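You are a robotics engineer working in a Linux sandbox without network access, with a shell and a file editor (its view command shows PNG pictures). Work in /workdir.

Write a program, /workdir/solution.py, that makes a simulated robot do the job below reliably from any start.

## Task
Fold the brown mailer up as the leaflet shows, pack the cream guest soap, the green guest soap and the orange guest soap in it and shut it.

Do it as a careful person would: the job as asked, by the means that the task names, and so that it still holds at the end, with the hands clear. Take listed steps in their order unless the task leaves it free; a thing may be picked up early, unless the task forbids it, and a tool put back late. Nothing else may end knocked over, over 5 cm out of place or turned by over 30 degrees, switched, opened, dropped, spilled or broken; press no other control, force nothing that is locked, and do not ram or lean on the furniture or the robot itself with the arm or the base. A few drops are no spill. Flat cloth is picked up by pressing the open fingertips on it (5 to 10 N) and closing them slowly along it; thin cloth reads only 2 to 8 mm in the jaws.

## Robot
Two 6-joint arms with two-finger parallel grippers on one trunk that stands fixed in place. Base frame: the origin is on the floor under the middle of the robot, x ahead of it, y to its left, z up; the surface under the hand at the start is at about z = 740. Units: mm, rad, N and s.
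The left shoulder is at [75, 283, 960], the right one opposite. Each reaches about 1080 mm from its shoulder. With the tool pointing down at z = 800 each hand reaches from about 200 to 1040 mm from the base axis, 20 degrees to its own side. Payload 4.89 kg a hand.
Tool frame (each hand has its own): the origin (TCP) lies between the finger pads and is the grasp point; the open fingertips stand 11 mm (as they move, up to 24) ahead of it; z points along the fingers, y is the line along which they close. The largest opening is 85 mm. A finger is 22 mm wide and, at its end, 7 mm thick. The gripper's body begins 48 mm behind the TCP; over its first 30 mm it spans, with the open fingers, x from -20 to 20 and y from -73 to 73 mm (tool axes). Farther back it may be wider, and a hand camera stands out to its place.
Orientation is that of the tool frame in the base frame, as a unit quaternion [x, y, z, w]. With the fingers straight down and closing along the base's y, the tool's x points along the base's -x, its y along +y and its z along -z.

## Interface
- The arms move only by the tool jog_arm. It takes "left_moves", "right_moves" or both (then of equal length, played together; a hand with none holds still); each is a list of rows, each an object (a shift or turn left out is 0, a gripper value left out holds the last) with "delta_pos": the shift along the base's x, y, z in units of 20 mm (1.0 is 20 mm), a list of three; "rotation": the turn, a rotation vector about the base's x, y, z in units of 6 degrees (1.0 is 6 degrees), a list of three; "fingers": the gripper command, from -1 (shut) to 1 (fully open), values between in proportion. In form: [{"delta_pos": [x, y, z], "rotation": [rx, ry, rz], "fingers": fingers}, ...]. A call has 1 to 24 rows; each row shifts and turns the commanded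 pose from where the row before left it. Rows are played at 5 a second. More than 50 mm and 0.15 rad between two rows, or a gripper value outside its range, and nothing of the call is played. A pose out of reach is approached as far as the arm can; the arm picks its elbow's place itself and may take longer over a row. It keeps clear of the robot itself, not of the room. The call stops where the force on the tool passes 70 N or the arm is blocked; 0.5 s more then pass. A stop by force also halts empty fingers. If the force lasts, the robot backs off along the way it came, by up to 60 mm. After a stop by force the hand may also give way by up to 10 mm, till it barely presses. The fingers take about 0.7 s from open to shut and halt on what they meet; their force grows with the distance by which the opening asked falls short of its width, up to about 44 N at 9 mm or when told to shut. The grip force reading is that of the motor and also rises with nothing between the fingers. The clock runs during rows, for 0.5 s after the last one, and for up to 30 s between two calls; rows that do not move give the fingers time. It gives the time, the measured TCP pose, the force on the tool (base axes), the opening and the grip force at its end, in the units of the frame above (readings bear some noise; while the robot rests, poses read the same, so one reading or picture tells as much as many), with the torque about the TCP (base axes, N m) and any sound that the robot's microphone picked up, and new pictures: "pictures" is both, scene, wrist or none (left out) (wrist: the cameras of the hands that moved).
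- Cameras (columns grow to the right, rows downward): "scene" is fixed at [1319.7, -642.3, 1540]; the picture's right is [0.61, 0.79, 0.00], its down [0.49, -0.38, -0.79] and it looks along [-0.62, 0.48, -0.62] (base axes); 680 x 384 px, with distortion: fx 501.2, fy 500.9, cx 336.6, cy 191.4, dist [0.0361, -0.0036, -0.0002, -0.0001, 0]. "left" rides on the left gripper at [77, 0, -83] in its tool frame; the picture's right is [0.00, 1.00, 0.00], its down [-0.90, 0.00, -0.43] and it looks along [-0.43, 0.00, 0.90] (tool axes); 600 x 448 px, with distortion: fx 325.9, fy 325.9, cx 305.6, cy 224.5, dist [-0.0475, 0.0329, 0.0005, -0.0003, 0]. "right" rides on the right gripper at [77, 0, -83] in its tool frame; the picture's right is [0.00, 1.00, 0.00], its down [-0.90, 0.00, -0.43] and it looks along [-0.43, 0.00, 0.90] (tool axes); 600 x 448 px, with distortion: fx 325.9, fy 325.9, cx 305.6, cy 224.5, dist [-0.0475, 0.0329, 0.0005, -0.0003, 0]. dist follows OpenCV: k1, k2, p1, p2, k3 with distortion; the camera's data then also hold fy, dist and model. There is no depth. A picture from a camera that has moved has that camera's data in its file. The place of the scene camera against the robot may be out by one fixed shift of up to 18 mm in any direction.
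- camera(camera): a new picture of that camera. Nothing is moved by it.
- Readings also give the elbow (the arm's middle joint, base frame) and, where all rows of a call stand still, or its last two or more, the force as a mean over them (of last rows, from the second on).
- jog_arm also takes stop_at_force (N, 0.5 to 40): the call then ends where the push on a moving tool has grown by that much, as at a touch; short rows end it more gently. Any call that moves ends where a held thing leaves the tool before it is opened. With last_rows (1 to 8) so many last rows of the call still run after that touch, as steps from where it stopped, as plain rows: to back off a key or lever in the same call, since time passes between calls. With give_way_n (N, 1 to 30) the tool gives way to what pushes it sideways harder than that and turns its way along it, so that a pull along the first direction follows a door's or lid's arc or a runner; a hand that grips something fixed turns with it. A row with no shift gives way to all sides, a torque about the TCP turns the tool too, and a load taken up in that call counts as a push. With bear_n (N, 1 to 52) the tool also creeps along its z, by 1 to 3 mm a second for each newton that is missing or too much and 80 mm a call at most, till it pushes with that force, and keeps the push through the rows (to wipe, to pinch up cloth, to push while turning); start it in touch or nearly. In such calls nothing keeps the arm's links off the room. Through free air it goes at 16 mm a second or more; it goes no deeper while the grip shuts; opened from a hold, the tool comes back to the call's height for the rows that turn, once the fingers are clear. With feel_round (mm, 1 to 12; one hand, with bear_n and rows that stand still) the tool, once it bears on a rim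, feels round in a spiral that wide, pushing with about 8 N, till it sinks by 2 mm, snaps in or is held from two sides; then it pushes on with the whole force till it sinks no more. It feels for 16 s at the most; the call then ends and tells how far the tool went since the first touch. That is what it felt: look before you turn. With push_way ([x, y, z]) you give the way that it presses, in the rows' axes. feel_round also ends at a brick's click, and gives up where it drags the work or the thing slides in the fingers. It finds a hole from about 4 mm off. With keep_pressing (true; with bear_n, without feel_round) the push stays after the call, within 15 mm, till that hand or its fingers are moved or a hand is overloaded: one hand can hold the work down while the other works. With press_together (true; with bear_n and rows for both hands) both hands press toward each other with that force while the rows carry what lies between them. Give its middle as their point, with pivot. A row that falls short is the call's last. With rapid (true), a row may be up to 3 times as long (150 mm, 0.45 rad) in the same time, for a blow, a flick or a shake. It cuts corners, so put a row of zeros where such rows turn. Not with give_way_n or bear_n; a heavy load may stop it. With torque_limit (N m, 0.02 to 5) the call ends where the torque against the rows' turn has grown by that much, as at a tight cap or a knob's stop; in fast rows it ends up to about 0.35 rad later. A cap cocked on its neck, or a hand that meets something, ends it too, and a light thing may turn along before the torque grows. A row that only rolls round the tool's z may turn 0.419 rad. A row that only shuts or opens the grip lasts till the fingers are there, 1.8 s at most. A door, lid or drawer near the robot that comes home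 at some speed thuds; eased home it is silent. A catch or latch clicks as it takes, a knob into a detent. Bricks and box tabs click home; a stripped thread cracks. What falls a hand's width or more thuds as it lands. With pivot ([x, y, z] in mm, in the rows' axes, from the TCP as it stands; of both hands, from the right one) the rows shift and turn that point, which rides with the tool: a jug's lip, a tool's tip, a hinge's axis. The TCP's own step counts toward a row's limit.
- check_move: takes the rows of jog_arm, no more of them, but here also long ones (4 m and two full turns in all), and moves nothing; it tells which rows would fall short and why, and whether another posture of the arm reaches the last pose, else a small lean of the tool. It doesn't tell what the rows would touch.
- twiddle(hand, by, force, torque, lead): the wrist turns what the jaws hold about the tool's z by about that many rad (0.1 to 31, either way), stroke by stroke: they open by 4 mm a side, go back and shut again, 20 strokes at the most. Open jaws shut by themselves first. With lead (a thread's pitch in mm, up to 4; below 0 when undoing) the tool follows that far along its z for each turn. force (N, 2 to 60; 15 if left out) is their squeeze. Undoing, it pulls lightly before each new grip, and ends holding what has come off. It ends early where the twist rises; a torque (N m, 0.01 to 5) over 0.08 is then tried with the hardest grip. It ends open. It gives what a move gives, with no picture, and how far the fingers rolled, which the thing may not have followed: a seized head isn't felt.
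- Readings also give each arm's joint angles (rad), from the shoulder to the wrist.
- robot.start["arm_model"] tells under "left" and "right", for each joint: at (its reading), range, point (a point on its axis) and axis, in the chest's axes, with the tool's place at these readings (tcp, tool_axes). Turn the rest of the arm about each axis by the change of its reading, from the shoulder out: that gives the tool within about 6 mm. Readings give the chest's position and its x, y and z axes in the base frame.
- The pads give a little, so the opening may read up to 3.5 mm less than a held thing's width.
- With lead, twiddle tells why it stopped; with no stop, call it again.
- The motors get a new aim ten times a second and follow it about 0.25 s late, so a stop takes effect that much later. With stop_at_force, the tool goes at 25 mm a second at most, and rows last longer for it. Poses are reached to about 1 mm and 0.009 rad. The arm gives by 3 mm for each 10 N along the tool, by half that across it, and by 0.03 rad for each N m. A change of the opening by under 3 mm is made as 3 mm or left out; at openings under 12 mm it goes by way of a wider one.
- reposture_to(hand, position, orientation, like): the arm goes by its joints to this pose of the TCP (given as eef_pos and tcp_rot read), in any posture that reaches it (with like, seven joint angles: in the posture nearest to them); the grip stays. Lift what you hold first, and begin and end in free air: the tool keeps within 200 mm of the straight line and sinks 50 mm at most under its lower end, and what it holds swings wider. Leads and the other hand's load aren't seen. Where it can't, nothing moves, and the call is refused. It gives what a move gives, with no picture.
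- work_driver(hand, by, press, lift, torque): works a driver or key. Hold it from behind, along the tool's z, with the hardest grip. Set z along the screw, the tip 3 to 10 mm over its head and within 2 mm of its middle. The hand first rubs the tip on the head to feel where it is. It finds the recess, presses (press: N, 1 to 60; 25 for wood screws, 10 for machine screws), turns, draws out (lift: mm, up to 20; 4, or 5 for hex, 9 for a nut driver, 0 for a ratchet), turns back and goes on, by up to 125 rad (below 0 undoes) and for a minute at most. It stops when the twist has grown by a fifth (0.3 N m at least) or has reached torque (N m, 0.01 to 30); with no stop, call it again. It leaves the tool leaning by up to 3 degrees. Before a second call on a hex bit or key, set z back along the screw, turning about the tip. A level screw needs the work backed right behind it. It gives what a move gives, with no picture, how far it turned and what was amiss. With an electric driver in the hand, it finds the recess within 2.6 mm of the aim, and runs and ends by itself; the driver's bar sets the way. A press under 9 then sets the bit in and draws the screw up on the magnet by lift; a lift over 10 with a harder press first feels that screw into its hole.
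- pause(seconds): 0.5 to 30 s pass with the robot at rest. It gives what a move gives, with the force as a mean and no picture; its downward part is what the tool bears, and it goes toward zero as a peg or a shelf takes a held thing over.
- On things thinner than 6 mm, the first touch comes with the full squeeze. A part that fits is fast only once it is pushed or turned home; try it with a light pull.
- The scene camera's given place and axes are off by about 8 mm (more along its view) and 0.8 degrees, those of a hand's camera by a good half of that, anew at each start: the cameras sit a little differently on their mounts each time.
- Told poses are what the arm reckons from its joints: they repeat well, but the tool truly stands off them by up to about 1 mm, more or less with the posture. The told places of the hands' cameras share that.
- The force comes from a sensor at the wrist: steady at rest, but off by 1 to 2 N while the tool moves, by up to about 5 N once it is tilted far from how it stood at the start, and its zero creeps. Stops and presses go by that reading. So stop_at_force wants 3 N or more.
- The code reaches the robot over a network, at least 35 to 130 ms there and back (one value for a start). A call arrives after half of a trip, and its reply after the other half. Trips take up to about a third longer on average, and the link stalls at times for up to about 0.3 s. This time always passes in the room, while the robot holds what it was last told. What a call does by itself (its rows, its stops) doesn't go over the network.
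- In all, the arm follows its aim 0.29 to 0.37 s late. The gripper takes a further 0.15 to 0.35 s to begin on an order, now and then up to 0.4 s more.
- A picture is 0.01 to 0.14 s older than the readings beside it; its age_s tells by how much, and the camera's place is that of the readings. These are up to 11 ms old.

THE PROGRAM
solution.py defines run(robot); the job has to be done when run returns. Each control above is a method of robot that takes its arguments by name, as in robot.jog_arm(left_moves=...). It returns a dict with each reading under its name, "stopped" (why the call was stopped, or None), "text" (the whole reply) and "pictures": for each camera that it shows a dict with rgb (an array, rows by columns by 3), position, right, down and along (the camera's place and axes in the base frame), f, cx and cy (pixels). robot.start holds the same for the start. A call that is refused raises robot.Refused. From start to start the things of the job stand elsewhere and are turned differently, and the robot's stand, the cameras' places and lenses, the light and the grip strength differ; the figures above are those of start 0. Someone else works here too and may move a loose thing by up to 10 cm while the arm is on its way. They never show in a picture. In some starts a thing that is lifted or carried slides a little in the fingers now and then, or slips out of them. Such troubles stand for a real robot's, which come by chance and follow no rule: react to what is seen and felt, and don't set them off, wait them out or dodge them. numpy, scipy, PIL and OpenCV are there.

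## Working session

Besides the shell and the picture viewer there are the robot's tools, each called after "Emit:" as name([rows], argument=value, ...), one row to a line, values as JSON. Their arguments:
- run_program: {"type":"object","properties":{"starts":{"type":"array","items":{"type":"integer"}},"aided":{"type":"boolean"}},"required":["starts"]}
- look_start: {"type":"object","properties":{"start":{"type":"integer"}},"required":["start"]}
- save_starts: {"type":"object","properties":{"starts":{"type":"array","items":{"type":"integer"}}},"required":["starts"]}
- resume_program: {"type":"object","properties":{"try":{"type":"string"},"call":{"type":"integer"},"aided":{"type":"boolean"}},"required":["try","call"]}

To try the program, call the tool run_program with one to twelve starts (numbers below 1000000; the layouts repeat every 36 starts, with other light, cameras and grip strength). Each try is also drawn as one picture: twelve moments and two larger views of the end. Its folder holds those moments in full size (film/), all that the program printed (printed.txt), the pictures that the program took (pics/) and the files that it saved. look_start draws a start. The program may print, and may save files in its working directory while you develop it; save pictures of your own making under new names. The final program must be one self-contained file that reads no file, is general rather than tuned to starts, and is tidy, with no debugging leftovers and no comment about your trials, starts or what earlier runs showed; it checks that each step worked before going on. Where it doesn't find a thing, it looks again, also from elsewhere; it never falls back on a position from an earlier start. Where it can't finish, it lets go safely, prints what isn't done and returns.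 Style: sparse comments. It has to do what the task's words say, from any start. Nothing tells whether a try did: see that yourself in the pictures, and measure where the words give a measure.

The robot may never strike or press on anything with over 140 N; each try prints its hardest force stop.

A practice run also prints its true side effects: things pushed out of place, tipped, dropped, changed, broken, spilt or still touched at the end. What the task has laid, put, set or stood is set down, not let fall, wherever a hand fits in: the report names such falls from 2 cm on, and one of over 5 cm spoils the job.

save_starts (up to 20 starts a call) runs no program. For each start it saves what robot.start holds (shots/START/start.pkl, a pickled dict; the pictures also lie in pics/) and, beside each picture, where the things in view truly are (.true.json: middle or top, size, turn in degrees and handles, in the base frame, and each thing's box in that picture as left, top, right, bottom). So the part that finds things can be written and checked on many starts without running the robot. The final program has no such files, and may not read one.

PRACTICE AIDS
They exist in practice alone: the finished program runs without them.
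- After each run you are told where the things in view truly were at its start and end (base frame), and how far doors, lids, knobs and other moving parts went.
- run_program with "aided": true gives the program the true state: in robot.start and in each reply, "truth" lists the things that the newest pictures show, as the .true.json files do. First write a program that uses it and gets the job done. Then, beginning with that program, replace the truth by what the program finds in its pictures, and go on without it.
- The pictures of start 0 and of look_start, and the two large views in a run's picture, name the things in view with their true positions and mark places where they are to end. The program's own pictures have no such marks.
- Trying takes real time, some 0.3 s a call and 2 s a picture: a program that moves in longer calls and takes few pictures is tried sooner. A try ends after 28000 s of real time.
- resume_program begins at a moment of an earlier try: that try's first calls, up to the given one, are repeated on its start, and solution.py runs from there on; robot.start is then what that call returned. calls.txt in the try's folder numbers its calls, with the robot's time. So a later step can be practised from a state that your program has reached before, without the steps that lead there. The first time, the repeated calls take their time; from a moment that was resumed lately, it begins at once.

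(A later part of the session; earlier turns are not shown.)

Emit:
resume_program(try="010_start1", call=14, aided=true)

```text
start 1: the program ran to its end; ended at 177 s after 16 calls; force stops 0; side effects: parcel is still touched; picture: runs/012_start1/film.png
truly, at the start (base frame, mm): brown mailer middle [740.0, -60.0, 741.0], turned 90.0 degrees; cream guest soap middle [869.0, 247.0, 755.0], turned 45.0 degrees; brown mailer inside top [736.0, -60.0, 743.0], turned 90.0 degrees; green guest soap middle [819.0, 301.0, 755.0], turned 40.0 degrees; orange guest soap middle [769.0, 355.0, 755.0], turned 44.0 degrees; brown mailer left back ear middle [658.0, -180.0, 741.0], turned to 0.0 degrees (shut 90.0, open 0.0); brown mailer left lid wing middle [574.0, -166.0, 741.0], turned to 0.0 degrees (shut 90.0, open 0.0); brown mailer back wall middle [657.0, -60.0, 741.0], turned to -0.0 degrees (shut 90.0, open 0.0); brown mailer lid middle [576.0, -60.0, 741.0], turned to -0.0 degrees (shut 90.0, open 0.0); brown mailer left outer wall middle [740.0, -185.0, 741.0], turned to -0.0 degrees (shut 90.0, open 0.0); brown mailer left wall top middle [740.0, -215.0, 741.0], turned to 0.0 degrees (shut 90.0, open 0.0); brown mailer left inner wall middle [740.0, -244.0, 741.0], turned to 0.0 degrees (shut 90.0, open 0.0); brown mailer tuck flap middle [498.0, -60.0, 741.0], turned to -0.0 degrees (shut 90.0, open 0.0); brown mailer left front ear middle [822.0, -180.0, 741.0], turned to -0.0 degrees (shut 90.0, open 0.0); brown mailer right lid wing middle [574.0, 46.0, 741.0], turned to 0.0 degrees (shut 90.0, open 0.0); brown mailer front wall middle [823.0, -60.0, 741.0], turned to 0.0 degrees (shut 90.0, open 0.0)
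truly, at the end (base frame, mm): brown mailer middle [738.0, -61.0, 741.0], turned 87.0 degrees; cream guest soap middle [869.0, 247.0, 755.0], turned 45.0 degrees; brown mailer inside top [734.0, -61.0, 743.0], turned 87.0 degrees; green guest soap middle [819.0, 301.0, 755.0], turned 40.0 degrees; orange guest soap middle [769.0, 355.0, 755.0], turned 44.0 degrees; brown mailer front wall middle [806.0, -65.0, 765.0], turned to 64.6 degrees (shut 90.0, open 0.0); brown mailer right outer wall middle [744.0, 64.0, 742.0], turned to 0.3 degrees (shut 90.0, open 0.0); brown mailer right back ear middle [662.0, 62.0, 742.0], turned to 0.1 degrees (shut 90.0, open 0.0); brown mailer right wall top middle [745.0, 93.0, 742.0], turned to -0.0 degrees (shut 90.0, open 0.0); brown mailer right front ear middle [811.0, 55.0, 764.0], turned to 0.0 degrees (shut 90.0, open 0.0); brown mailer back wall middle [655.0, -57.0, 742.0], turned to 0.1 degrees (shut 90.0, open 0.0); brown mailer left front ear middle [800.0, -184.0, 764.0], turned to -0.0 degrees (shut 90.0, open 0.0); brown mailer right inner wall middle [747.0, 123.0, 742.0], turned to -0.0 degrees (shut 90.0, open 0.0); brown mailer right lid wing middle [578.0, 53.0, 742.0], turned to 0.0 degrees (shut 90.0, open 0.0); brown mailer left outer wall middle [732.0, -186.0, 742.0], turned to 0.2 degrees (shut 90.0, open 0.0); brown mailer lid middle [574.0, -53.0, 742.0], turned to -0.1 degrees (shut 90.0, open 0.0)
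truly, parts that move: brown mailer left back ear turns from 90 (shut) to 0 (open) degrees: 0 at the start, 0 to 0 on the way, 0 at the end; brown mailer left lid wing turns from 90 (shut) to 0 (open) degrees: 0 at the start, 0 to 0 on the way, 0 at the end; brown mailer back wall turns from 90 (shut) to 0 (open) degrees: -0 at the start, -0 to 0.1 on the way, 0.1 at the end; brown mailer lid turns from 90 (shut) to 0 (open) degrees: -0 at the start, -0.1 to -0 on the way, -0.1 at the end; brown mailer left outer wall turns from 90 (shut) to 0 (open) degrees: -0 at the start, -0 to 0.3 on the way, 0.2 at the end; brown mailer left wall top turns from 90 (shut) to 0 (open) degrees: 0 at the start, 0 to 0 on the way, -0 at the end; brown mailer left inner wall turns from 90 (shut) to 0 (open) degrees: 0 at the start, 0 to 0 on the way, 0 at the end; brown mailer tuck flap turns from 90 (shut) to 0 (open) degrees: -0 at the start, -0 to -0 on the way, -0 at the end
arc            t=37.5 L [723.2   9.  765. ] F[-5.8 -0.8 42.5] w50.9 R [796.8 -84.7 807.6] F[4.5 1.1 0.1] w0.0 
    {'front wall': 102.9} [([738.0, -61.0, 741.0], 89.0, 0)]
hold           t=48.1 L [723.3   9.  765.1] F[-6.4 -1.  42.7] w50.9 R [796.7 -84.8 807.6] F[4.  0.6 0.3] w0.0 
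hold           t=58.9 L [723.4   9.  765.1] F[-6.  -0.5 42.6] w50.9 R [796.7 -84.9 807.6] F[ 3.9  0.6 -0.3] w0.0 
hold           t=69.4 L [723.4   9.  765.1] F[-5.7 -1.  42.9] w50.9 R [796.7 -85.  807.6] F[4.  0.  0.1] w0.0 
hold           t=80.2 L [723.5   9.  765. ] F[-6.  -0.3 42.4] w50.9 R [796.7 -85.  807.6] F[ 3.9  0.3 -0.4] w0.0 
off            t=82.2 L [723.4   9.1 765. ] F[-6.1 -0.5 43. ] w50.9 R [843.7 -84.6 794. ] F[ 0.3 -0.2 -0.5] w0.0 
    {'front wall': 59.8} [([738.0, -61.0, 741.0], 88.0, 0)]
cyc            t=87.6 L [723.5   9.1 765. ] F[-5.9 -0.7 42.9] w50.9 R [840.7 -84.8 796.3] F[-0.6  0.4  0. ] w0.0 
cyc            t=90.7 L [723.5   9.1 765. ] F[-5.7 -1.  42.5] w50.9 R [840.7 -84.4 796.5] F[ 0.2 -0.2  0. ] w0.0 
    {'front wall': 59.8} [([738.0, -61.0, 741.0], 88.0, 0)]
cyc            t=96.2 L [723.6   9.1 765. ] F[-6.  -1.  42.4] w50.9 R [840.7 -85.2 796.4] F[ 0.3  0.2 -0.3] w0.0 
cyc            t=99.2 L [723.6   9.1 765. ] F[-5.5 -0.8 42.2] w51.1 R [840.5 -84.3 796.3] F[-0.3 -0.5 -0.5] w0.0 
    {'front wall': 59.8} [([738.0, -61.0, 741.0], 88.0, 0)]
arc            t=102.1 L [721.3   9.  765.2] F[-11.6  -0.3  44.6] w50.4 R [790.9 -85.6 806.5] F[12.1 -0.5  4.9] w0.0 
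    {'front wall': 109.2} [([737.0, -61.0, 741.0], 88.0, 0)]
hold           t=122.7 L [721.4   9.  765.2] F[-11.1   0.4  44.6] w50.4 R [789.8 -86.1 806.6] F[10.  -2.2  5.3] w0.0 
hold           t=143.2 L [721.5   9.1 765.2] F[-10.6   0.3  44. ] w50.4 R [789.5 -86.2 806.4] F[ 8.9 -2.2  5.4] w0.0 
off            t=145.3 L [722.7   9.  765. ] F[-7.  -0.2 43. ] w51.6 R [844.  -84.8 793.9] F[ 0.2  0.1 -0.7] w0.0 
    {'front wall': 64.6} [([737.0, -61.0, 741.0], 87.0, 0)]
wait           t=176.7 L [723.4   9.1 764.9] F[-4.9 -0.6 42.1] w51.6 R [843.8 -84.7 793.7] F[ 0.5  0.3 -0.5] w0.0 
    {'front wall': 64.6} [([738.0, -61.0, 741.0], 87.0, 0)]
```

```bash
cd /workdir
cat > dev/model.py <<'EOF'
import numpy as np
from scipy.spatial.transform import Rotation as Rot
from PIL import Image, ImageDraw
def T(p=(0,0,0),axis=None,deg=0):
    M=np.eye(4); p=np.array(p,float)
    if axis is not None:
        R=Rot.from_rotvec(np.array(axis,float)*np.radians(deg)).as_matrix(); M[:3,:3]=R; M[:3,3]=p-R@p
    return M
def mir(pts): return [(x,-y) for x,y in pts]
def sym(pts): return pts+mir(pts)[::-1]
def symx(pts): return pts+[(-x,y) for x,y in pts][::-1]
ear=[(59.5,95),(108,95),(106,120),(92,146.5),(59.5,146.5)]
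wing=[(-113,87),(-116,95),(-122,105),(-133,116),(-146,124),(-160,131),(-198,131),(-212,87)]
PAN={'base':(None,None,None,sym([(-56.5,98),(56.5,98)])),
 'front':('base',(56.5,0),(0,-1,0),sym([(56.5,95),(108,95)])),
 'back':('base',(-56.5,0),(0,1,0),sym([(-109.5,95),(-56.5,95)])),
 'lid':('back',(-109.5,0),(0,1,0),sym([(-218.5,87),(-109.5,87)])),
 'flap':('lid',(-218.5,0),(0,1,0),sym([(-265,64),(-260,76),(-247,82),(-218.5,82)]))}
for s,n in ((1,'L'),(-1,'R')):
    f=(lambda p:p) if s>0 else mir
    PAN['fe'+n]=('front',(0,95*s),(s,0,0),f(ear))
    PAN['be'+n]=('back',(0,95*s),(s,0,0),f([(-x,y) for x,y in ear]))
    PAN['wing'+n]=('lid',(0,87*s),(s,0,0),f(wing))
    PAN['out'+n]=('base',(0,98*s),(s,0,0),f(symx([(58,98),(58,151)])))
    PAN['top'+n]=('out'+n,(0,151*s),(s,0,0),f(symx([(55,151),(55,158)])))
    PAN['in'+n]=('top'+n,(0,158*s),(s,0,0),f(symx([(52,158),(50,208),(39,211)])))
def frames(ang):
    F={}
    for k,(par,piv,ax,poly) in PAN.items():
        F[k]=np.eye(4) if par is None else F[par]@T((*piv,1.5),ax,ang.get(k,0))
    return F
def sd_panel(name,F,P):
    Q=(P-F[name][:3,3])@F[name][:3,:3]
    poly=np.array(PAN[name][3],float); a=poly; b=np.roll(poly,-1,0); e=b-a
    w=Q[:,None,:2]-a; t=np.clip((w*e).sum(-1)/(e*e).sum(-1),0,1)
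    d=np.linalg.norm(w-t[...,None]*e,axis=-1).min(1)
    cr=e[:,0]*w[...,1]-e[:,1]*w[...,0]; ins=(cr>=0).all(1)|(cr<=0).all(1)
    d=np.where(ins,-d,d); dz=np.abs(Q[:,2]-1.5)-1.5
    return np.hypot(np.maximum(d,0),np.maximum(dz,0))+np.minimum(np.maximum(d,dz),0)
def tiplen(w): return 11+np.sqrt(57.5**2-(w/2-5.7)**2)-44.2
def prism(poly,hx,step=2.5):
    """outline in (y,s), extruded +-hx"""
    pts=[]
    for a,b in zip(poly,poly[1:]+poly[:1]):
        n=max(2,int(np.hypot(b[0]-a[0],b[1]-a[1])/step)+1)
        for t in np.linspace(0,1,n):
            for x in np.linspace(-hx,hx,max(2,int(2*hx/step/1.5)+1)): pts.append((x,a[0]+t*(b[0]-a[0]),a[1]+t*(b[1]-a[1])))
    return np.array(pts)
def gripper(w):
    """parts as points (x,y,s) with s from the tips backward"""
    h=w/2; L=tiplen(w); o=L+138.4   # s of the base origin
    f=(85.4-w)/85.4; a=np.radians(46*f-7.2); dy,dz=30.6+31.75*np.cos(a),54.9+31.75*np.sin(a)
    parts={}
    for sg,n in ((1,'+'),(-1,'-')):
        m=np.array([1,sg,1])
        parts['pad'+n]=prism([(h,0),(h+3.6,0),(h+7.5,2.7),(h+7.5,37),(h,37)],11,1.5)*m
        parts['back'+n]=prism([(h+7.5,8),(h+12,13),(h+14,36),(h+30,47),(h+28,57),(h+3,49)],11)*m
        parts['link'+n]=prism([(h+3,42),(h+12,42),(18,o-61),(8,o-61)],19.5,4)*m
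        parts['coup'+n]=prism([(h+31,49),(dy+7,o-dz-3),(dy+5,o-dz+6),(30,o-48),(h+20,53)],13,4)*m
    th=np.linspace(0,2*np.pi,28,endpoint=False)
    parts['base']=np.array([(r*np.cos(t)*k,r*np.sin(t),s) for s,r,k in [(o-74,30,.65),(o-66,40,.7),(o-58,42,.85)]+[(s,42,.92) for s in np.arange(o-50,o,6)]+[(s,44,1) for s in np.arange(o,o+150,8)] for t in th])
    c=np.array([77,0,L+83]); al=np.array([-.43,0,-.9]); dn=np.array([-.9,0,.43])
    parts['cam']=np.array([c+dn*i+np.array([0,j,0])-al*k for i in np.linspace(-22,22,8) for j in np.linspace(-22,22,8) for k in np.linspace(0,26,4)])
    return parts
DOWN=Rot.from_quat([0,1,0,0])
def ori(yaw,lx,ly): return Rot.from_rotvec(np.radians([-ly,lx,0]))*Rot.from_euler('z',yaw,degrees=True)*DOWN
_G={}
def placed(W):
    w=round(W[6]) if len(W)>6 else 0
    if w not in _G: _G[w]=gripper(w)
    R=ori(*W[3:6]).as_matrix()
    return {k:np.array(W[:3])+(v*[1,1,-1])@R.T for k,v in _G[w].items()}
def near(W,ang,lim=6,only=None):
    F=frames(ang); out=[]
    for k,P in placed(W).items():
        for n in (only or PAN):
            d=sd_panel(n,F,P).min()
            if d<lim: out.append((round(float(d),1),k,n))
    return sorted(out)
def contact(W,ang,name,lo=0,hi=125):
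    """smallest angle of panel from which on it is clear of the hand"""
    P=np.vstack(list(placed(W).values())); P=P[P[:,2]<230]
    for a in np.arange(hi,lo,-1):
        if sd_panel(name,frames({**ang,name:a}),P).min()<0: return a+1
    return None
def hands(A,B):
    from scipy.spatial import cKDTree
    a=np.vstack(list(placed(A).values())); b=np.vstack(list(placed(B).values()))
    return round(float(cKDTree(a).query(b)[0].min()),1)
def draw(ang,Ws,path='v/model.png'):
    F=frames(ang); im=Image.new('RGB',(1500,560),'white'); D=ImageDraw.Draw(im); s=1.3
    views=[lambda p:(250+s*p[0],500-s*p[2]),lambda p:(750+s*p[1],500-s*p[2]),lambda p:(1250+s*p[1],330+s*p[0])]
    for v in views:
        for W,c in zip(Ws,['blue','green','red']):
            for P in placed(W).values():
                for p in P: D.point(v(p),fill=c)
        for n,(_,_,_,poly) in PAN.items():
            P=[(F[n]@[x,y,1.5,1])[:3] for x,y in poly]; D.line([v(p) for p in P+P[:1]],fill='brown',width=2)
    im.save(path)
EOF
python3 - <<'EOF'
import sys; sys.path.insert(0,'dev')
from model import *
A=dict(front=58,back=55)
print('front ear')
for W in [(98,136,22),(85,136,22),(70,134,24),(56,128,27),(44,118,30),(36,106,32),(34,97,32)]:
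    W=(*W,0,0,10,0); e=contact(W,A,'feL'); print(W,e,near(W,{**A,'feL':e or 0}))
print('back ear')
for yaw,lx,ly in ((0,0,20),(-90,0,20),(-180,0,20)):
  for W in [(-98,140,22),(-85,140,22),(-70,134,24),(-56,128,27),(-44,118,30),(-36,106,32),(-34,97,32)]:
    W=(*W,yaw,lx,ly,0); e=contact(W,A,'beL'); print(W,e,near(W,{**A,'beL':e or 0}))
draw({**A,'beL':60,'feL':60},[(-56,128,27,-90,0,20,0),(25,-30,3,90,15,-20,0)])
EOF
```

```text
front ear
(98, 136, 22, 0, 0, 10, 0) None [(4.7, 'back-', 'feL'), (5.9, 'pad-', 'feL')]
(85, 136, 22, 0, 0, 10, 0) 15 [(0.4, 'back-', 'feL'), (1.8, 'pad-', 'feL'), (5.1, 'pad+', 'feL')]
(70, 134, 24, 0, 0, 10, 0) 40 [(0.3, 'back-', 'feL'), (4.0, 'pad-', 'feL')]
(56, 128, 27, 0, 0, 10, 0) 59 [(0.1, 'back-', 'feL'), (5.1, 'pad-', 'feL')]
(44, 118, 30, 0, 0, 10, 0) 76 [(0.7, 'back-', 'feL'), (5.1, 'pad-', 'feL')]
(36, 106, 32, 0, 0, 10, 0) 91 [(0.5, 'back-', 'feL'), (3.0, 'pad-', 'feL')]
(34, 97, 32, 0, 0, 10, 0) 106 [(0.6, 'back-', 'feL'), (1.5, 'pad-', 'feL')]
back ear
(-98, 140, 22, 0, 0, 20, 0) None [(0.4, 'coup-', 'wingL'), (2.6, 'back-', 'wingL'), (5.0, 'back-', 'beL'), (5.6, 'pad-', 'beL')]
(-85, 140, 22, 0, 0, 20, 0) 13 [(0.4, 'back-', 'beL'), (1.6, 'pad-', 'beL'), (4.8, 'pad+', 'beL')]
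(-70, 134, 24, 0, 0, 20, 0) 38 [(0.2, 'back-', 'beL'), (3.8, 'pad-', 'beL')]
(-56, 128, 27, 0, 0, 20, 0) 56 [(0.5, 'back-', 'beL'), (5.3, 'pad-', 'beL')]
(-44, 118, 30, 0, 0, 20, 0) 73 [(0.8, 'back-', 'beL'), (3.4, 'pad-', 'beL')]
(-36, 106, 32, 0, 0, 20, 0) 87 [(0.1, 'back-', 'beL'), (0.9, 'pad-', 'beL')]
(-34, 97, 32, 0, 0, 20, 0) 101 [(0.1, 'pad-', 'beL'), (0.7, 'back-', 'beL'), (5.6, 'pad+', 'beL')]
(-98, 140, 22, -90, 0, 20, 0) None [(4.6, 'back+', 'beL')]
(-85, 140, 22, -90, 0, 20, 0) 13 [(0.1, 'back+', 'beL'), (3.2, 'pad+', 'beL')]
(-70, 134, 24, -90, 0, 20, 0) 38 [(0.4, 'back+', 'beL'), (3.6, 'pad+', 'beL')]
(-56, 128, 27, -90, 0, 20, 0) 55 [(0.5, 'back+', 'beL'), (3.0, 'pad+', 'beL')]
(-44, 118, 30, -90, 0, 20, 0) 72 [(0.2, 'pad+', 'beL'), (0.7, 'back+', 'beL'), (1.7, 'pad-', 'beL'), (4.8, 'back-', 'beL')]
(-36, 106, 32, -90, 0, 20, 0) 92 [(0.3, 'pad-', 'beL'), (0.4, 'pad+', 'beL'), (3.1, 'back-', 'beL'), (3.5, 'back+', 'beL')]
(-34, 97, 32, -90, 0, 20, 0) 106 [(0.2, 'pad-', 'beL'), (1.0, 'pad+', 'beL'), (3.1, 'back-', 'beL')]
(-98, 140, 22, -180, 0, 20, 0) None [(0.4, 'coup+', 'wingL'), (2.6, 'back+', 'wingL'), (5.0, 'back+', 'beL'), (5.6, 'pad+', 'beL')]
(-85, 140, 22, -180, 0, 20, 0) 13 [(0.4, 'back+', 'beL'), (1.6, 'pad+', 'beL'), (4.8, 'pad-', 'beL')]
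(-70, 134, 24, -180, 0, 20, 0) 38 [(0.2, 'back+', 'beL'), (3.8, 'pad+', 'beL')]
(-56, 128, 27, -180, 0, 20, 0) 56 [(0.5, 'back+', 'beL'), (5.3, 'pad+', 'beL')]
(-44, 118, 30, -180, 0, 20, 0) 73 [(0.8, 'back+', 'beL'), (3.4, 'pad+', 'beL')]
(-36, 106, 32, -180, 0, 20, 0) 87 [(0.1, 'back+', 'beL'), (0.9, 'pad+', 'beL')]
(-34, 97, 32, -180, 0, 20, 0) 101 [(0.1, 'pad+', 'beL'), (0.7, 'back+', 'beL'), (5.6, 'pad-', 'beL')]
```

View /workdir/v/model.png

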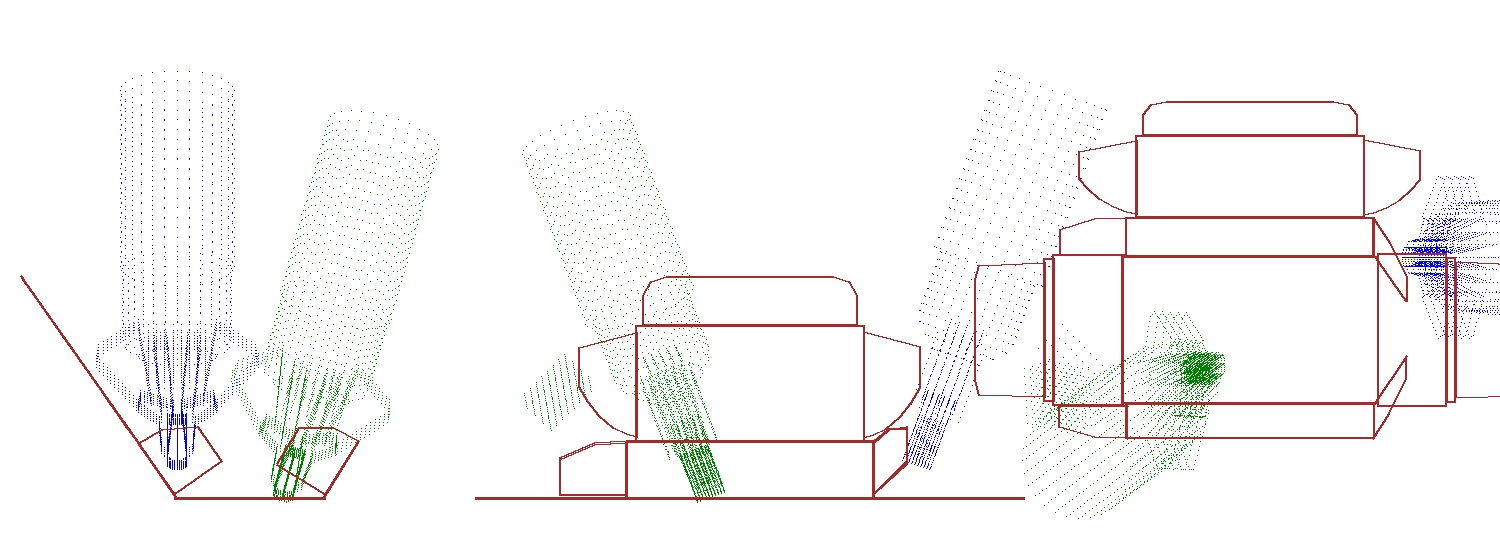

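```bash
cd /workdir; ls; echo ----; cat dev/lib.py; echo ----; cat dev/kin.py; echo ----; cat dev/vis.py
```

```text
dev
pics
runs
shots
solution.py
start0
v
----
import numpy as np, json
from scipy.spatial.transform import Rotation as Rot
np.set_printoptions(precision=1, suppress=True, linewidth=160)
DOWN = Rot.from_quat([0,1,0,0])
SIDES=('left','right')
def V(*a): return np.array(a,float)
def rot(ax,deg): return Rot.from_euler(ax,deg,degrees=True)
def tool(yaw=0,lean_x=0,lean_y=0):
    """body leans toward +x by lean_x, toward +y by lean_y"""
    return rot('x',-lean_y)*rot('y',lean_x)*rot('z',yaw)*DOWN
class Bot:
    def __init__(s,robot):
        s.r=robot; s.last=robot.start
        s.cmd={h:(s.pos(h),s.ori(h)) for h in SIDES}
        s.grip={h:(-1 if s.last[h+'_grip_width']<5 else s.last[h+'_grip_width']/42.5-1) for h in SIDES}
    def pos(s,h): return np.array(s.last[h+'_eef_pos'],float)
    def ori(s,h): return Rot.from_quat(s.last[h+'_tcp_rot'])
    def force(s,h): return np.array(s.last[h+'_force'],float)
    def show(s,tag=''):
        L=s.last
        print(f"{tag:14s} t={L['time']:.1f}",*[f"{h[0].upper()} {s.pos(h)} F{s.force(h)} w{L[h+'_grip_width']:.1f}" for h in SIDES],(L['stopped'] or '')[:90])
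    def truth(s):
        print('   ',{t['name'][13:]:t['now'] for t in s.last.get('truth',[]) if 'now' in t and abs(t['now'])>0.5}, [(t['centre'],t['yaw'],t['tilt']) for t in s.last.get('truth',[]) if t['name']=='brown mailer'])
    def jog(s,tag='',**kw):
        s.last=s.r.jog_arm(**kw); s.show(tag); return s.last
    def go(s,tag='',step=30,turn=0.12,pictures=None,settle=0,**kw):
        """left/right: list of (pos,rot[,grip]); None keeps"""
        paths={h:kw.pop(h) for h in SIDES if h in kw}
        n=max(len(p) for p in paths.values())
        cur={h:s.cmd[h] for h in paths}
        rows={h:[] for h in paths}
        for i in range(n):
            seg={}
            for h,p in paths.items():
                w=p[min(i,len(p)-1)]
                P=cur[h][0] if w[0] is None else np.array(w[0],float)
                R=cur[h][1] if len(w)<2 or w[1] is None else w[1]
                if len(w)>2 and w[2] is not None: s.grip[h]=w[2]
                seg[h]=(P-cur[h][0],(R*cur[h][1].inv()).as_rotvec()); cur[h]=(P,R)
            k=max(1,*[int(np.ceil(max(np.linalg.norm(d)/step,np.linalg.norm(r)/turn))) for d,r in seg.values()])
            for h,(d,r) in seg.items():
                rows[h]+=[dict(delta_pos=(d/k/20).tolist(),rotation=(np.degrees(r)/k/6).tolist(),fingers=s.grip[h])]*k
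        for h in rows: rows[h]+=[dict(fingers=s.grip[h])]*settle
        N=len(next(iter(rows.values())))
        for a in range(0,N,24):
            extra=dict(pictures=pictures) if pictures and a+24>=N else {}
            s.jog(tag,**{h+'_moves':r[a:a+24] for h,r in rows.items()},**kw,**extra)
            if s.last['stopped']:
                cur={h:(s.pos(h),s.ori(h)) for h in paths}; break
        s.cmd.update(cur)
        if pictures: s.truth()
        return s.last

def tip(p,R,L=24.5): return np.array(p,float)-L*R.apply([0,0,1])
----
import numpy as np
from scipy.spatial.transform import Rotation as Rot
Z=np.array([0,0,1.])
def ik(h,P,R,flip=False):
    """returns dict of points or None; R is a 3x3"""
    s=1 if h=='left' else -1
    B=np.array([60,420.*s,960]); z=R[:,2]
    w2=P-242.1*z
    d=w2-B; r=np.hypot(d[0],d[1])
    if r<140: return None
    a=np.arctan2(d[1],d[0])+s*np.arcsin(134/r)
    e=np.array([np.cos(a),np.sin(a),0]); n=np.array([-e[1],e[0],0])
    k=np.cross(z,n); sin5=np.linalg.norm(k); k=k/sin5*(-1 if flip else 1)
    w1i=w2-100*k
    w1=w1i+s*127*n
    u,v=(w1-B)@e,w1[2]-960; D=np.hypot(u,v)
    Dc=min(D,816.9)
    b=np.arctan2(v,u)+np.arccos(np.clip((425**2+Dc*Dc-392**2)/(2*425*Dc),-1,1))
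    el=B+425*(np.cos(b)*e+np.sin(b)*Z)-s*7*n
    j7=np.arctan2(-R[:,0]@np.cross(k,z)*1,-R[:,0]@k)
    return dict(B=B,n=n*s,el=el,w1=w1,w1i=w1i,w2=w2,k=k,D=D,j7=j7,sin5=sin5,P=P,R=R)
def caps(A):
    n=A['n'];el=A['el'];w1=A['w1'];k=A['k'];P=A['P'];R=A['R'];z=R[:,2]
    return [(A['B']-138*n,el-131*n,52),(el-20*n,el-140*n,58),(el,w1,42),(w1+20*n,w1-120*n,44),(A['w1i']-20*k,A['w2'],44),(A['w2']-20*z,P-95*z,44)]
def segpts(a,b,n=12): return a+np.linspace(0,1,n)[:,None]*(b-a)
def leaflet_clear(A,xt,ye):
    """xt: x of top edge, ye: y of its left edge"""
    m=1e9
    for a,b,r in caps(A):
        p=segpts(a,b,24)
        t=np.clip(((p[:,0]-xt)*124+(p[:,2]-1005)*-265)/(124**2+265**2),0,1)
        d=np.sqrt((p[:,0]-xt-124*t)**2+(p[:,2]-1005+265*t)**2+np.maximum(p[:,1]-ye,0)**2)
        m=min(m,d.min()-r)
    return m
def arms_clear(A,B):
    m=1e9
    for a,b,r in caps(A):
        for c,d,q in caps(B):
            m=min(m,np.linalg.norm(segpts(a,b)[:,None]-segpts(c,d)[None],axis=2).min()-r-q)
    return m
----
import numpy as np, cv2, json, pickle
from PIL import Image
def loadpic(path):
    c=json.load(open(path[:-4]+'.json')); c['rgb']=np.array(Image.open(path).convert('RGB')); return c
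def project(c,P):
    d=np.asarray(P,float)-np.array(c['position'])
    z=d@np.array(c['along']); x=d@np.array(c['right'])/z; y=d@np.array(c['down'])/z
    k1,k2,p1,p2,k3=c['dist']; r=x*x+y*y; g=1+k1*r+k2*r*r+k3*r**3
    u=x*g+2*p1*x*y+p2*(r+2*x*x); v=y*g+p1*(r+2*y*y)+2*p2*x*y
    return np.stack([c['f']*u+c['cx'],c['fy']*v+c['cy']],-1)
def top(c,x0,x1,y0,y1,z,s=1.0):
    # rows: x from x0 (top) to x1; cols: y from y0 to y1  (as the wrist cameras see it)
    X,Y=np.meshgrid(np.arange(x0,x1,s),np.arange(y0,y1,s),indexing='ij')
    uv=project(c,np.stack([X,Y,np.full_like(X,z)],-1)).astype(np.float32)
    return cv2.remap(c['rgb'],uv[...,0],uv[...,1],cv2.INTER_CUBIC)
```

```bash
cd /workdir; cat dev/model.py; echo ----; cat solution.py; ls runs; ls shots/1 shots/1/pics
```

```text
import numpy as np
from scipy.spatial.transform import Rotation as Rot
from PIL import Image, ImageDraw
def T(p=(0,0,0),axis=None,deg=0):
    M=np.eye(4); p=np.array(p,float)
    if axis is not None:
        R=Rot.from_rotvec(np.array(axis,float)*np.radians(deg)).as_matrix(); M[:3,:3]=R; M[:3,3]=p-R@p
    return M
def mir(pts): return [(x,-y) for x,y in pts]
def sym(pts): return pts+mir(pts)[::-1]
def symx(pts): return pts+[(-x,y) for x,y in pts][::-1]
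ear=[(59.5,95),(108,95),(106,120),(92,146.5),(59.5,146.5)]
wing=[(-113,87),(-116,95),(-122,105),(-133,116),(-146,124),(-160,131),(-198,131),(-212,87)]
PAN={'base':(None,None,None,sym([(-56.5,98),(56.5,98)])),
 'front':('base',(56.5,0),(0,-1,0),sym([(56.5,95),(108,95)])),
 'back':('base',(-56.5,0),(0,1,0),sym([(-109.5,95),(-56.5,95)])),
 'lid':('back',(-109.5,0),(0,1,0),sym([(-218.5,87),(-109.5,87)])),
 'flap':('lid',(-218.5,0),(0,1,0),sym([(-265,64),(-260,76),(-247,82),(-218.5,82)]))}
for s,n in ((1,'L'),(-1,'R')):
    f=(lambda p:p) if s>0 else mir
    PAN['fe'+n]=('front',(0,95*s),(s,0,0),f(ear))
    PAN['be'+n]=('back',(0,95*s),(s,0,0),f([(-x,y) for x,y in ear]))
    PAN['wing'+n]=('lid',(0,87*s),(s,0,0),f(wing))
    PAN['out'+n]=('base',(0,98*s),(s,0,0),f(symx([(58,98),(58,151)])))
    PAN['top'+n]=('out'+n,(0,151*s),(s,0,0),f(symx([(55,151),(55,158)])))
    PAN['in'+n]=('top'+n,(0,158*s),(s,0,0),f(symx([(52,158),(50,208),(39,211)])))
def frames(ang):
    F={}
    for k,(par,piv,ax,poly) in PAN.items():
        F[k]=np.eye(4) if par is None else F[par]@T((*piv,1.5),ax,ang.get(k,0))
    return F
def sd_panel(name,F,P):
    Q=(P-F[name][:3,3])@F[name][:3,:3]
    poly=np.array(PAN[name][3],float); a=poly; b=np.roll(poly,-1,0); e=b-a
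    w=Q[:,None,:2]-a; t=np.clip((w*e).sum(-1)/(e*e).sum(-1),0,1)
    d=np.linalg.norm(w-t[...,None]*e,axis=-1).min(1)
    cr=e[:,0]*w[...,1]-e[:,1]*w[...,0]; ins=(cr>=0).all(1)|(cr<=0).all(1)
    d=np.where(ins,-d,d); dz=np.abs(Q[:,2]-1.5)-1.5
    return np.hypot(np.maximum(d,0),np.maximum(dz,0))+np.minimum(np.maximum(d,dz),0)
def tiplen(w): return 11+np.sqrt(57.5**2-(w/2-5.7)**2)-44.2
def prism(poly,hx,step=2.5):
    """outline in (y,s), extruded +-hx"""
    pts=[]
    for a,b in zip(poly,poly[1:]+poly[:1]):
        n=max(2,int(np.hypot(b[0]-a[0],b[1]-a[1])/step)+1)
        for t in np.linspace(0,1,n):
            for x in np.linspace(-hx,hx,max(2,int(2*hx/step/1.5)+1)): pts.append((x,a[0]+t*(b[0]-a[0]),a[1]+t*(b[1]-a[1])))
    return np.array(pts)
def gripper(w):
    """parts as points (x,y,s) with s from the tips backward"""
    h=w/2; L=tiplen(w); o=L+138.4   # s of the base origin
    f=(85.4-w)/85.4; a=np.radians(46*f-7.2); dy,dz=30.6+31.75*np.cos(a),54.9+31.75*np.sin(a)
    parts={}
    for sg,n in ((1,'+'),(-1,'-')):
        m=np.array([1,sg,1])
        parts['pad'+n]=prism([(h,0),(h+3.6,0),(h+7.5,2.7),(h+7.5,37),(h,37)],11,1.5)*m
        parts['back'+n]=prism([(h+7.5,8),(h+12,13),(h+14,36),(h+30,47),(h+28,57),(h+3,49)],11)*m
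        parts['link'+n]=prism([(h+3,42),(h+12,42),(18,o-61),(8,o-61)],19.5,4)*m
        parts['coup'+n]=prism([(h+31,49),(dy+7,o-dz-3),(dy+5,o-dz+6),(30,o-48),(h+20,53)],13,4)*m
    th=np.linspace(0,2*np.pi,28,endpoint=False)
    parts['base']=np.array([(r*np.cos(t)*k,r*np.sin(t),s) for s,r,k in [(o-74,30,.65),(o-66,40,.7),(o-58,42,.85)]+[(s,42,.92) for s in np.arange(o-50,o,6)]+[(s,44,1) for s in np.arange(o,o+150,8)] for t in th])
    c=np.array([77,0,L+83]); al=np.array([-.43,0,-.9]); dn=np.array([-.9,0,.43])
    parts['cam']=np.array([c+dn*i+np.array([0,j,0])-al*k for i in np.linspace(-22,22,8) for j in np.linspace(-22,22,8) for k in np.linspace(0,26,4)])
    return parts
DOWN=Rot.from_quat([0,1,0,0])
def ori(yaw,lx,ly): return Rot.from_rotvec(np.radians([-ly,lx,0]))*Rot.from_euler('z',yaw,degrees=True)*DOWN
_G={}
def placed(W):
    w=round(W[6]) if len(W)>6 else 0
    if w not in _G: _G[w]=gripper(w)
    R=ori(*W[3:6]).as_matrix()
    return {k:np.array(W[:3])+(v*[1,1,-1])@R.T for k,v in _G[w].items()}
def near(W,ang,lim=6,only=None):
    F=frames(ang); out=[]
    for k,P in placed(W).items():
        for n in (only or PAN):
            d=sd_panel(n,F,P).min()
            if d<lim: out.append((round(float(d),1),k,n))
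    return sorted(out)
def contact(W,ang,name,lo=0,hi=125):
    """smallest angle of panel from which on it is clear of the hand"""
    P=np.vstack(list(placed(W).values())); P=P[P[:,2]<230]
    for a in np.arange(hi,lo,-1):
        if sd_panel(name,frames({**ang,name:a}),P).min()<0: return a+1
    return None
def hands(A,B):
    from scipy.spatial import cKDTree
    a=np.vstack(list(placed(A).values())); b=np.vstack(list(placed(B).values()))
    return round(float(cKDTree(a).query(b)[0].min()),1)
def draw(ang,Ws,path='v/model.png'):
    F=frames(ang); im=Image.new('RGB',(1500,560),'white'); D=ImageDraw.Draw(im); s=1.3
    views=[lambda p:(250+s*p[0],500-s*p[2]),lambda p:(750+s*p[1],500-s*p[2]),lambda p:(1250+s*p[1],330+s*p[0])]
    for v in views:
        for W,c in zip(Ws,['blue','green','red']):
            for P in placed(W).values():
                for p in P: D.point(v(p),fill=c)
        for n,(_,_,_,poly) in PAN.items():
            P=[(F[n]@[x,y,1.5,1])[:3] for x,y in poly]; D.line([v(p) for p in P+P[:1]],fill='brown',width=2)
    im.save(path)
----
import sys; sys.path.insert(0,'/workdir/dev')
from lib import *
def cs(a): return np.cos(np.radians(a)),np.sin(np.radians(a))
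def run(robot):
    b=Bot(robot); b.grip['left']=0.1
    M=V(738,-60,740); RR=tool(0)
    def P(x,z): return (tip(M+V(x+11,-25,z),RR,24),RR)
    def arc2(a):
        c,s=cs(a); h=min(53*s-8,44)
        x=56.5+53*c+1.5*s if a<=90 else 56.5+1.5/s+(h-1.5)*c/s
        return P(x,max(h,1))
    b.go('arc',right=[arc2(a) for a in (85,95,105)],step=12,pictures='wrist')
    for i in range(4):
        b.last=robot.pause(seconds=10); b.show('hold')
    b.go('off',right=[arc2(a) for a in range(95,40,-10)],step=12,pictures='wrist')
    for k in range(2):
        b.go('cyc',right=([arc2(a) for a in (65,85,105)]+[arc2(a) for a in (85,65,50)])*6,step=25,pictures='wrist')
    b.go('arc',right=[arc2(a) for a in (65,85,95,105,115,120)],step=12,pictures='wrist')
    for i in range(2):
        b.last=robot.pause(seconds=20); b.show('hold')
    b.go('off',right=[arc2(a) for a in range(95,40,-10)],step=12,pictures='wrist')
    b.last=robot.pause(seconds=30)
    b.go('wait',right=[(None,None)],pictures='wrist')
003_start0
004_start1
005_start1
006_start1
007_start1
008_start1
009_start1
010_start1
011_start1
012_start1
shots/1:
pics
start.pkl

shots/1/pics:
000_left.json
000_left.png
000_left.true.json
000_right.json
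000_right.png
000_right.true.json
000_scene.json
000_scene.png
000_scene.true.json
```

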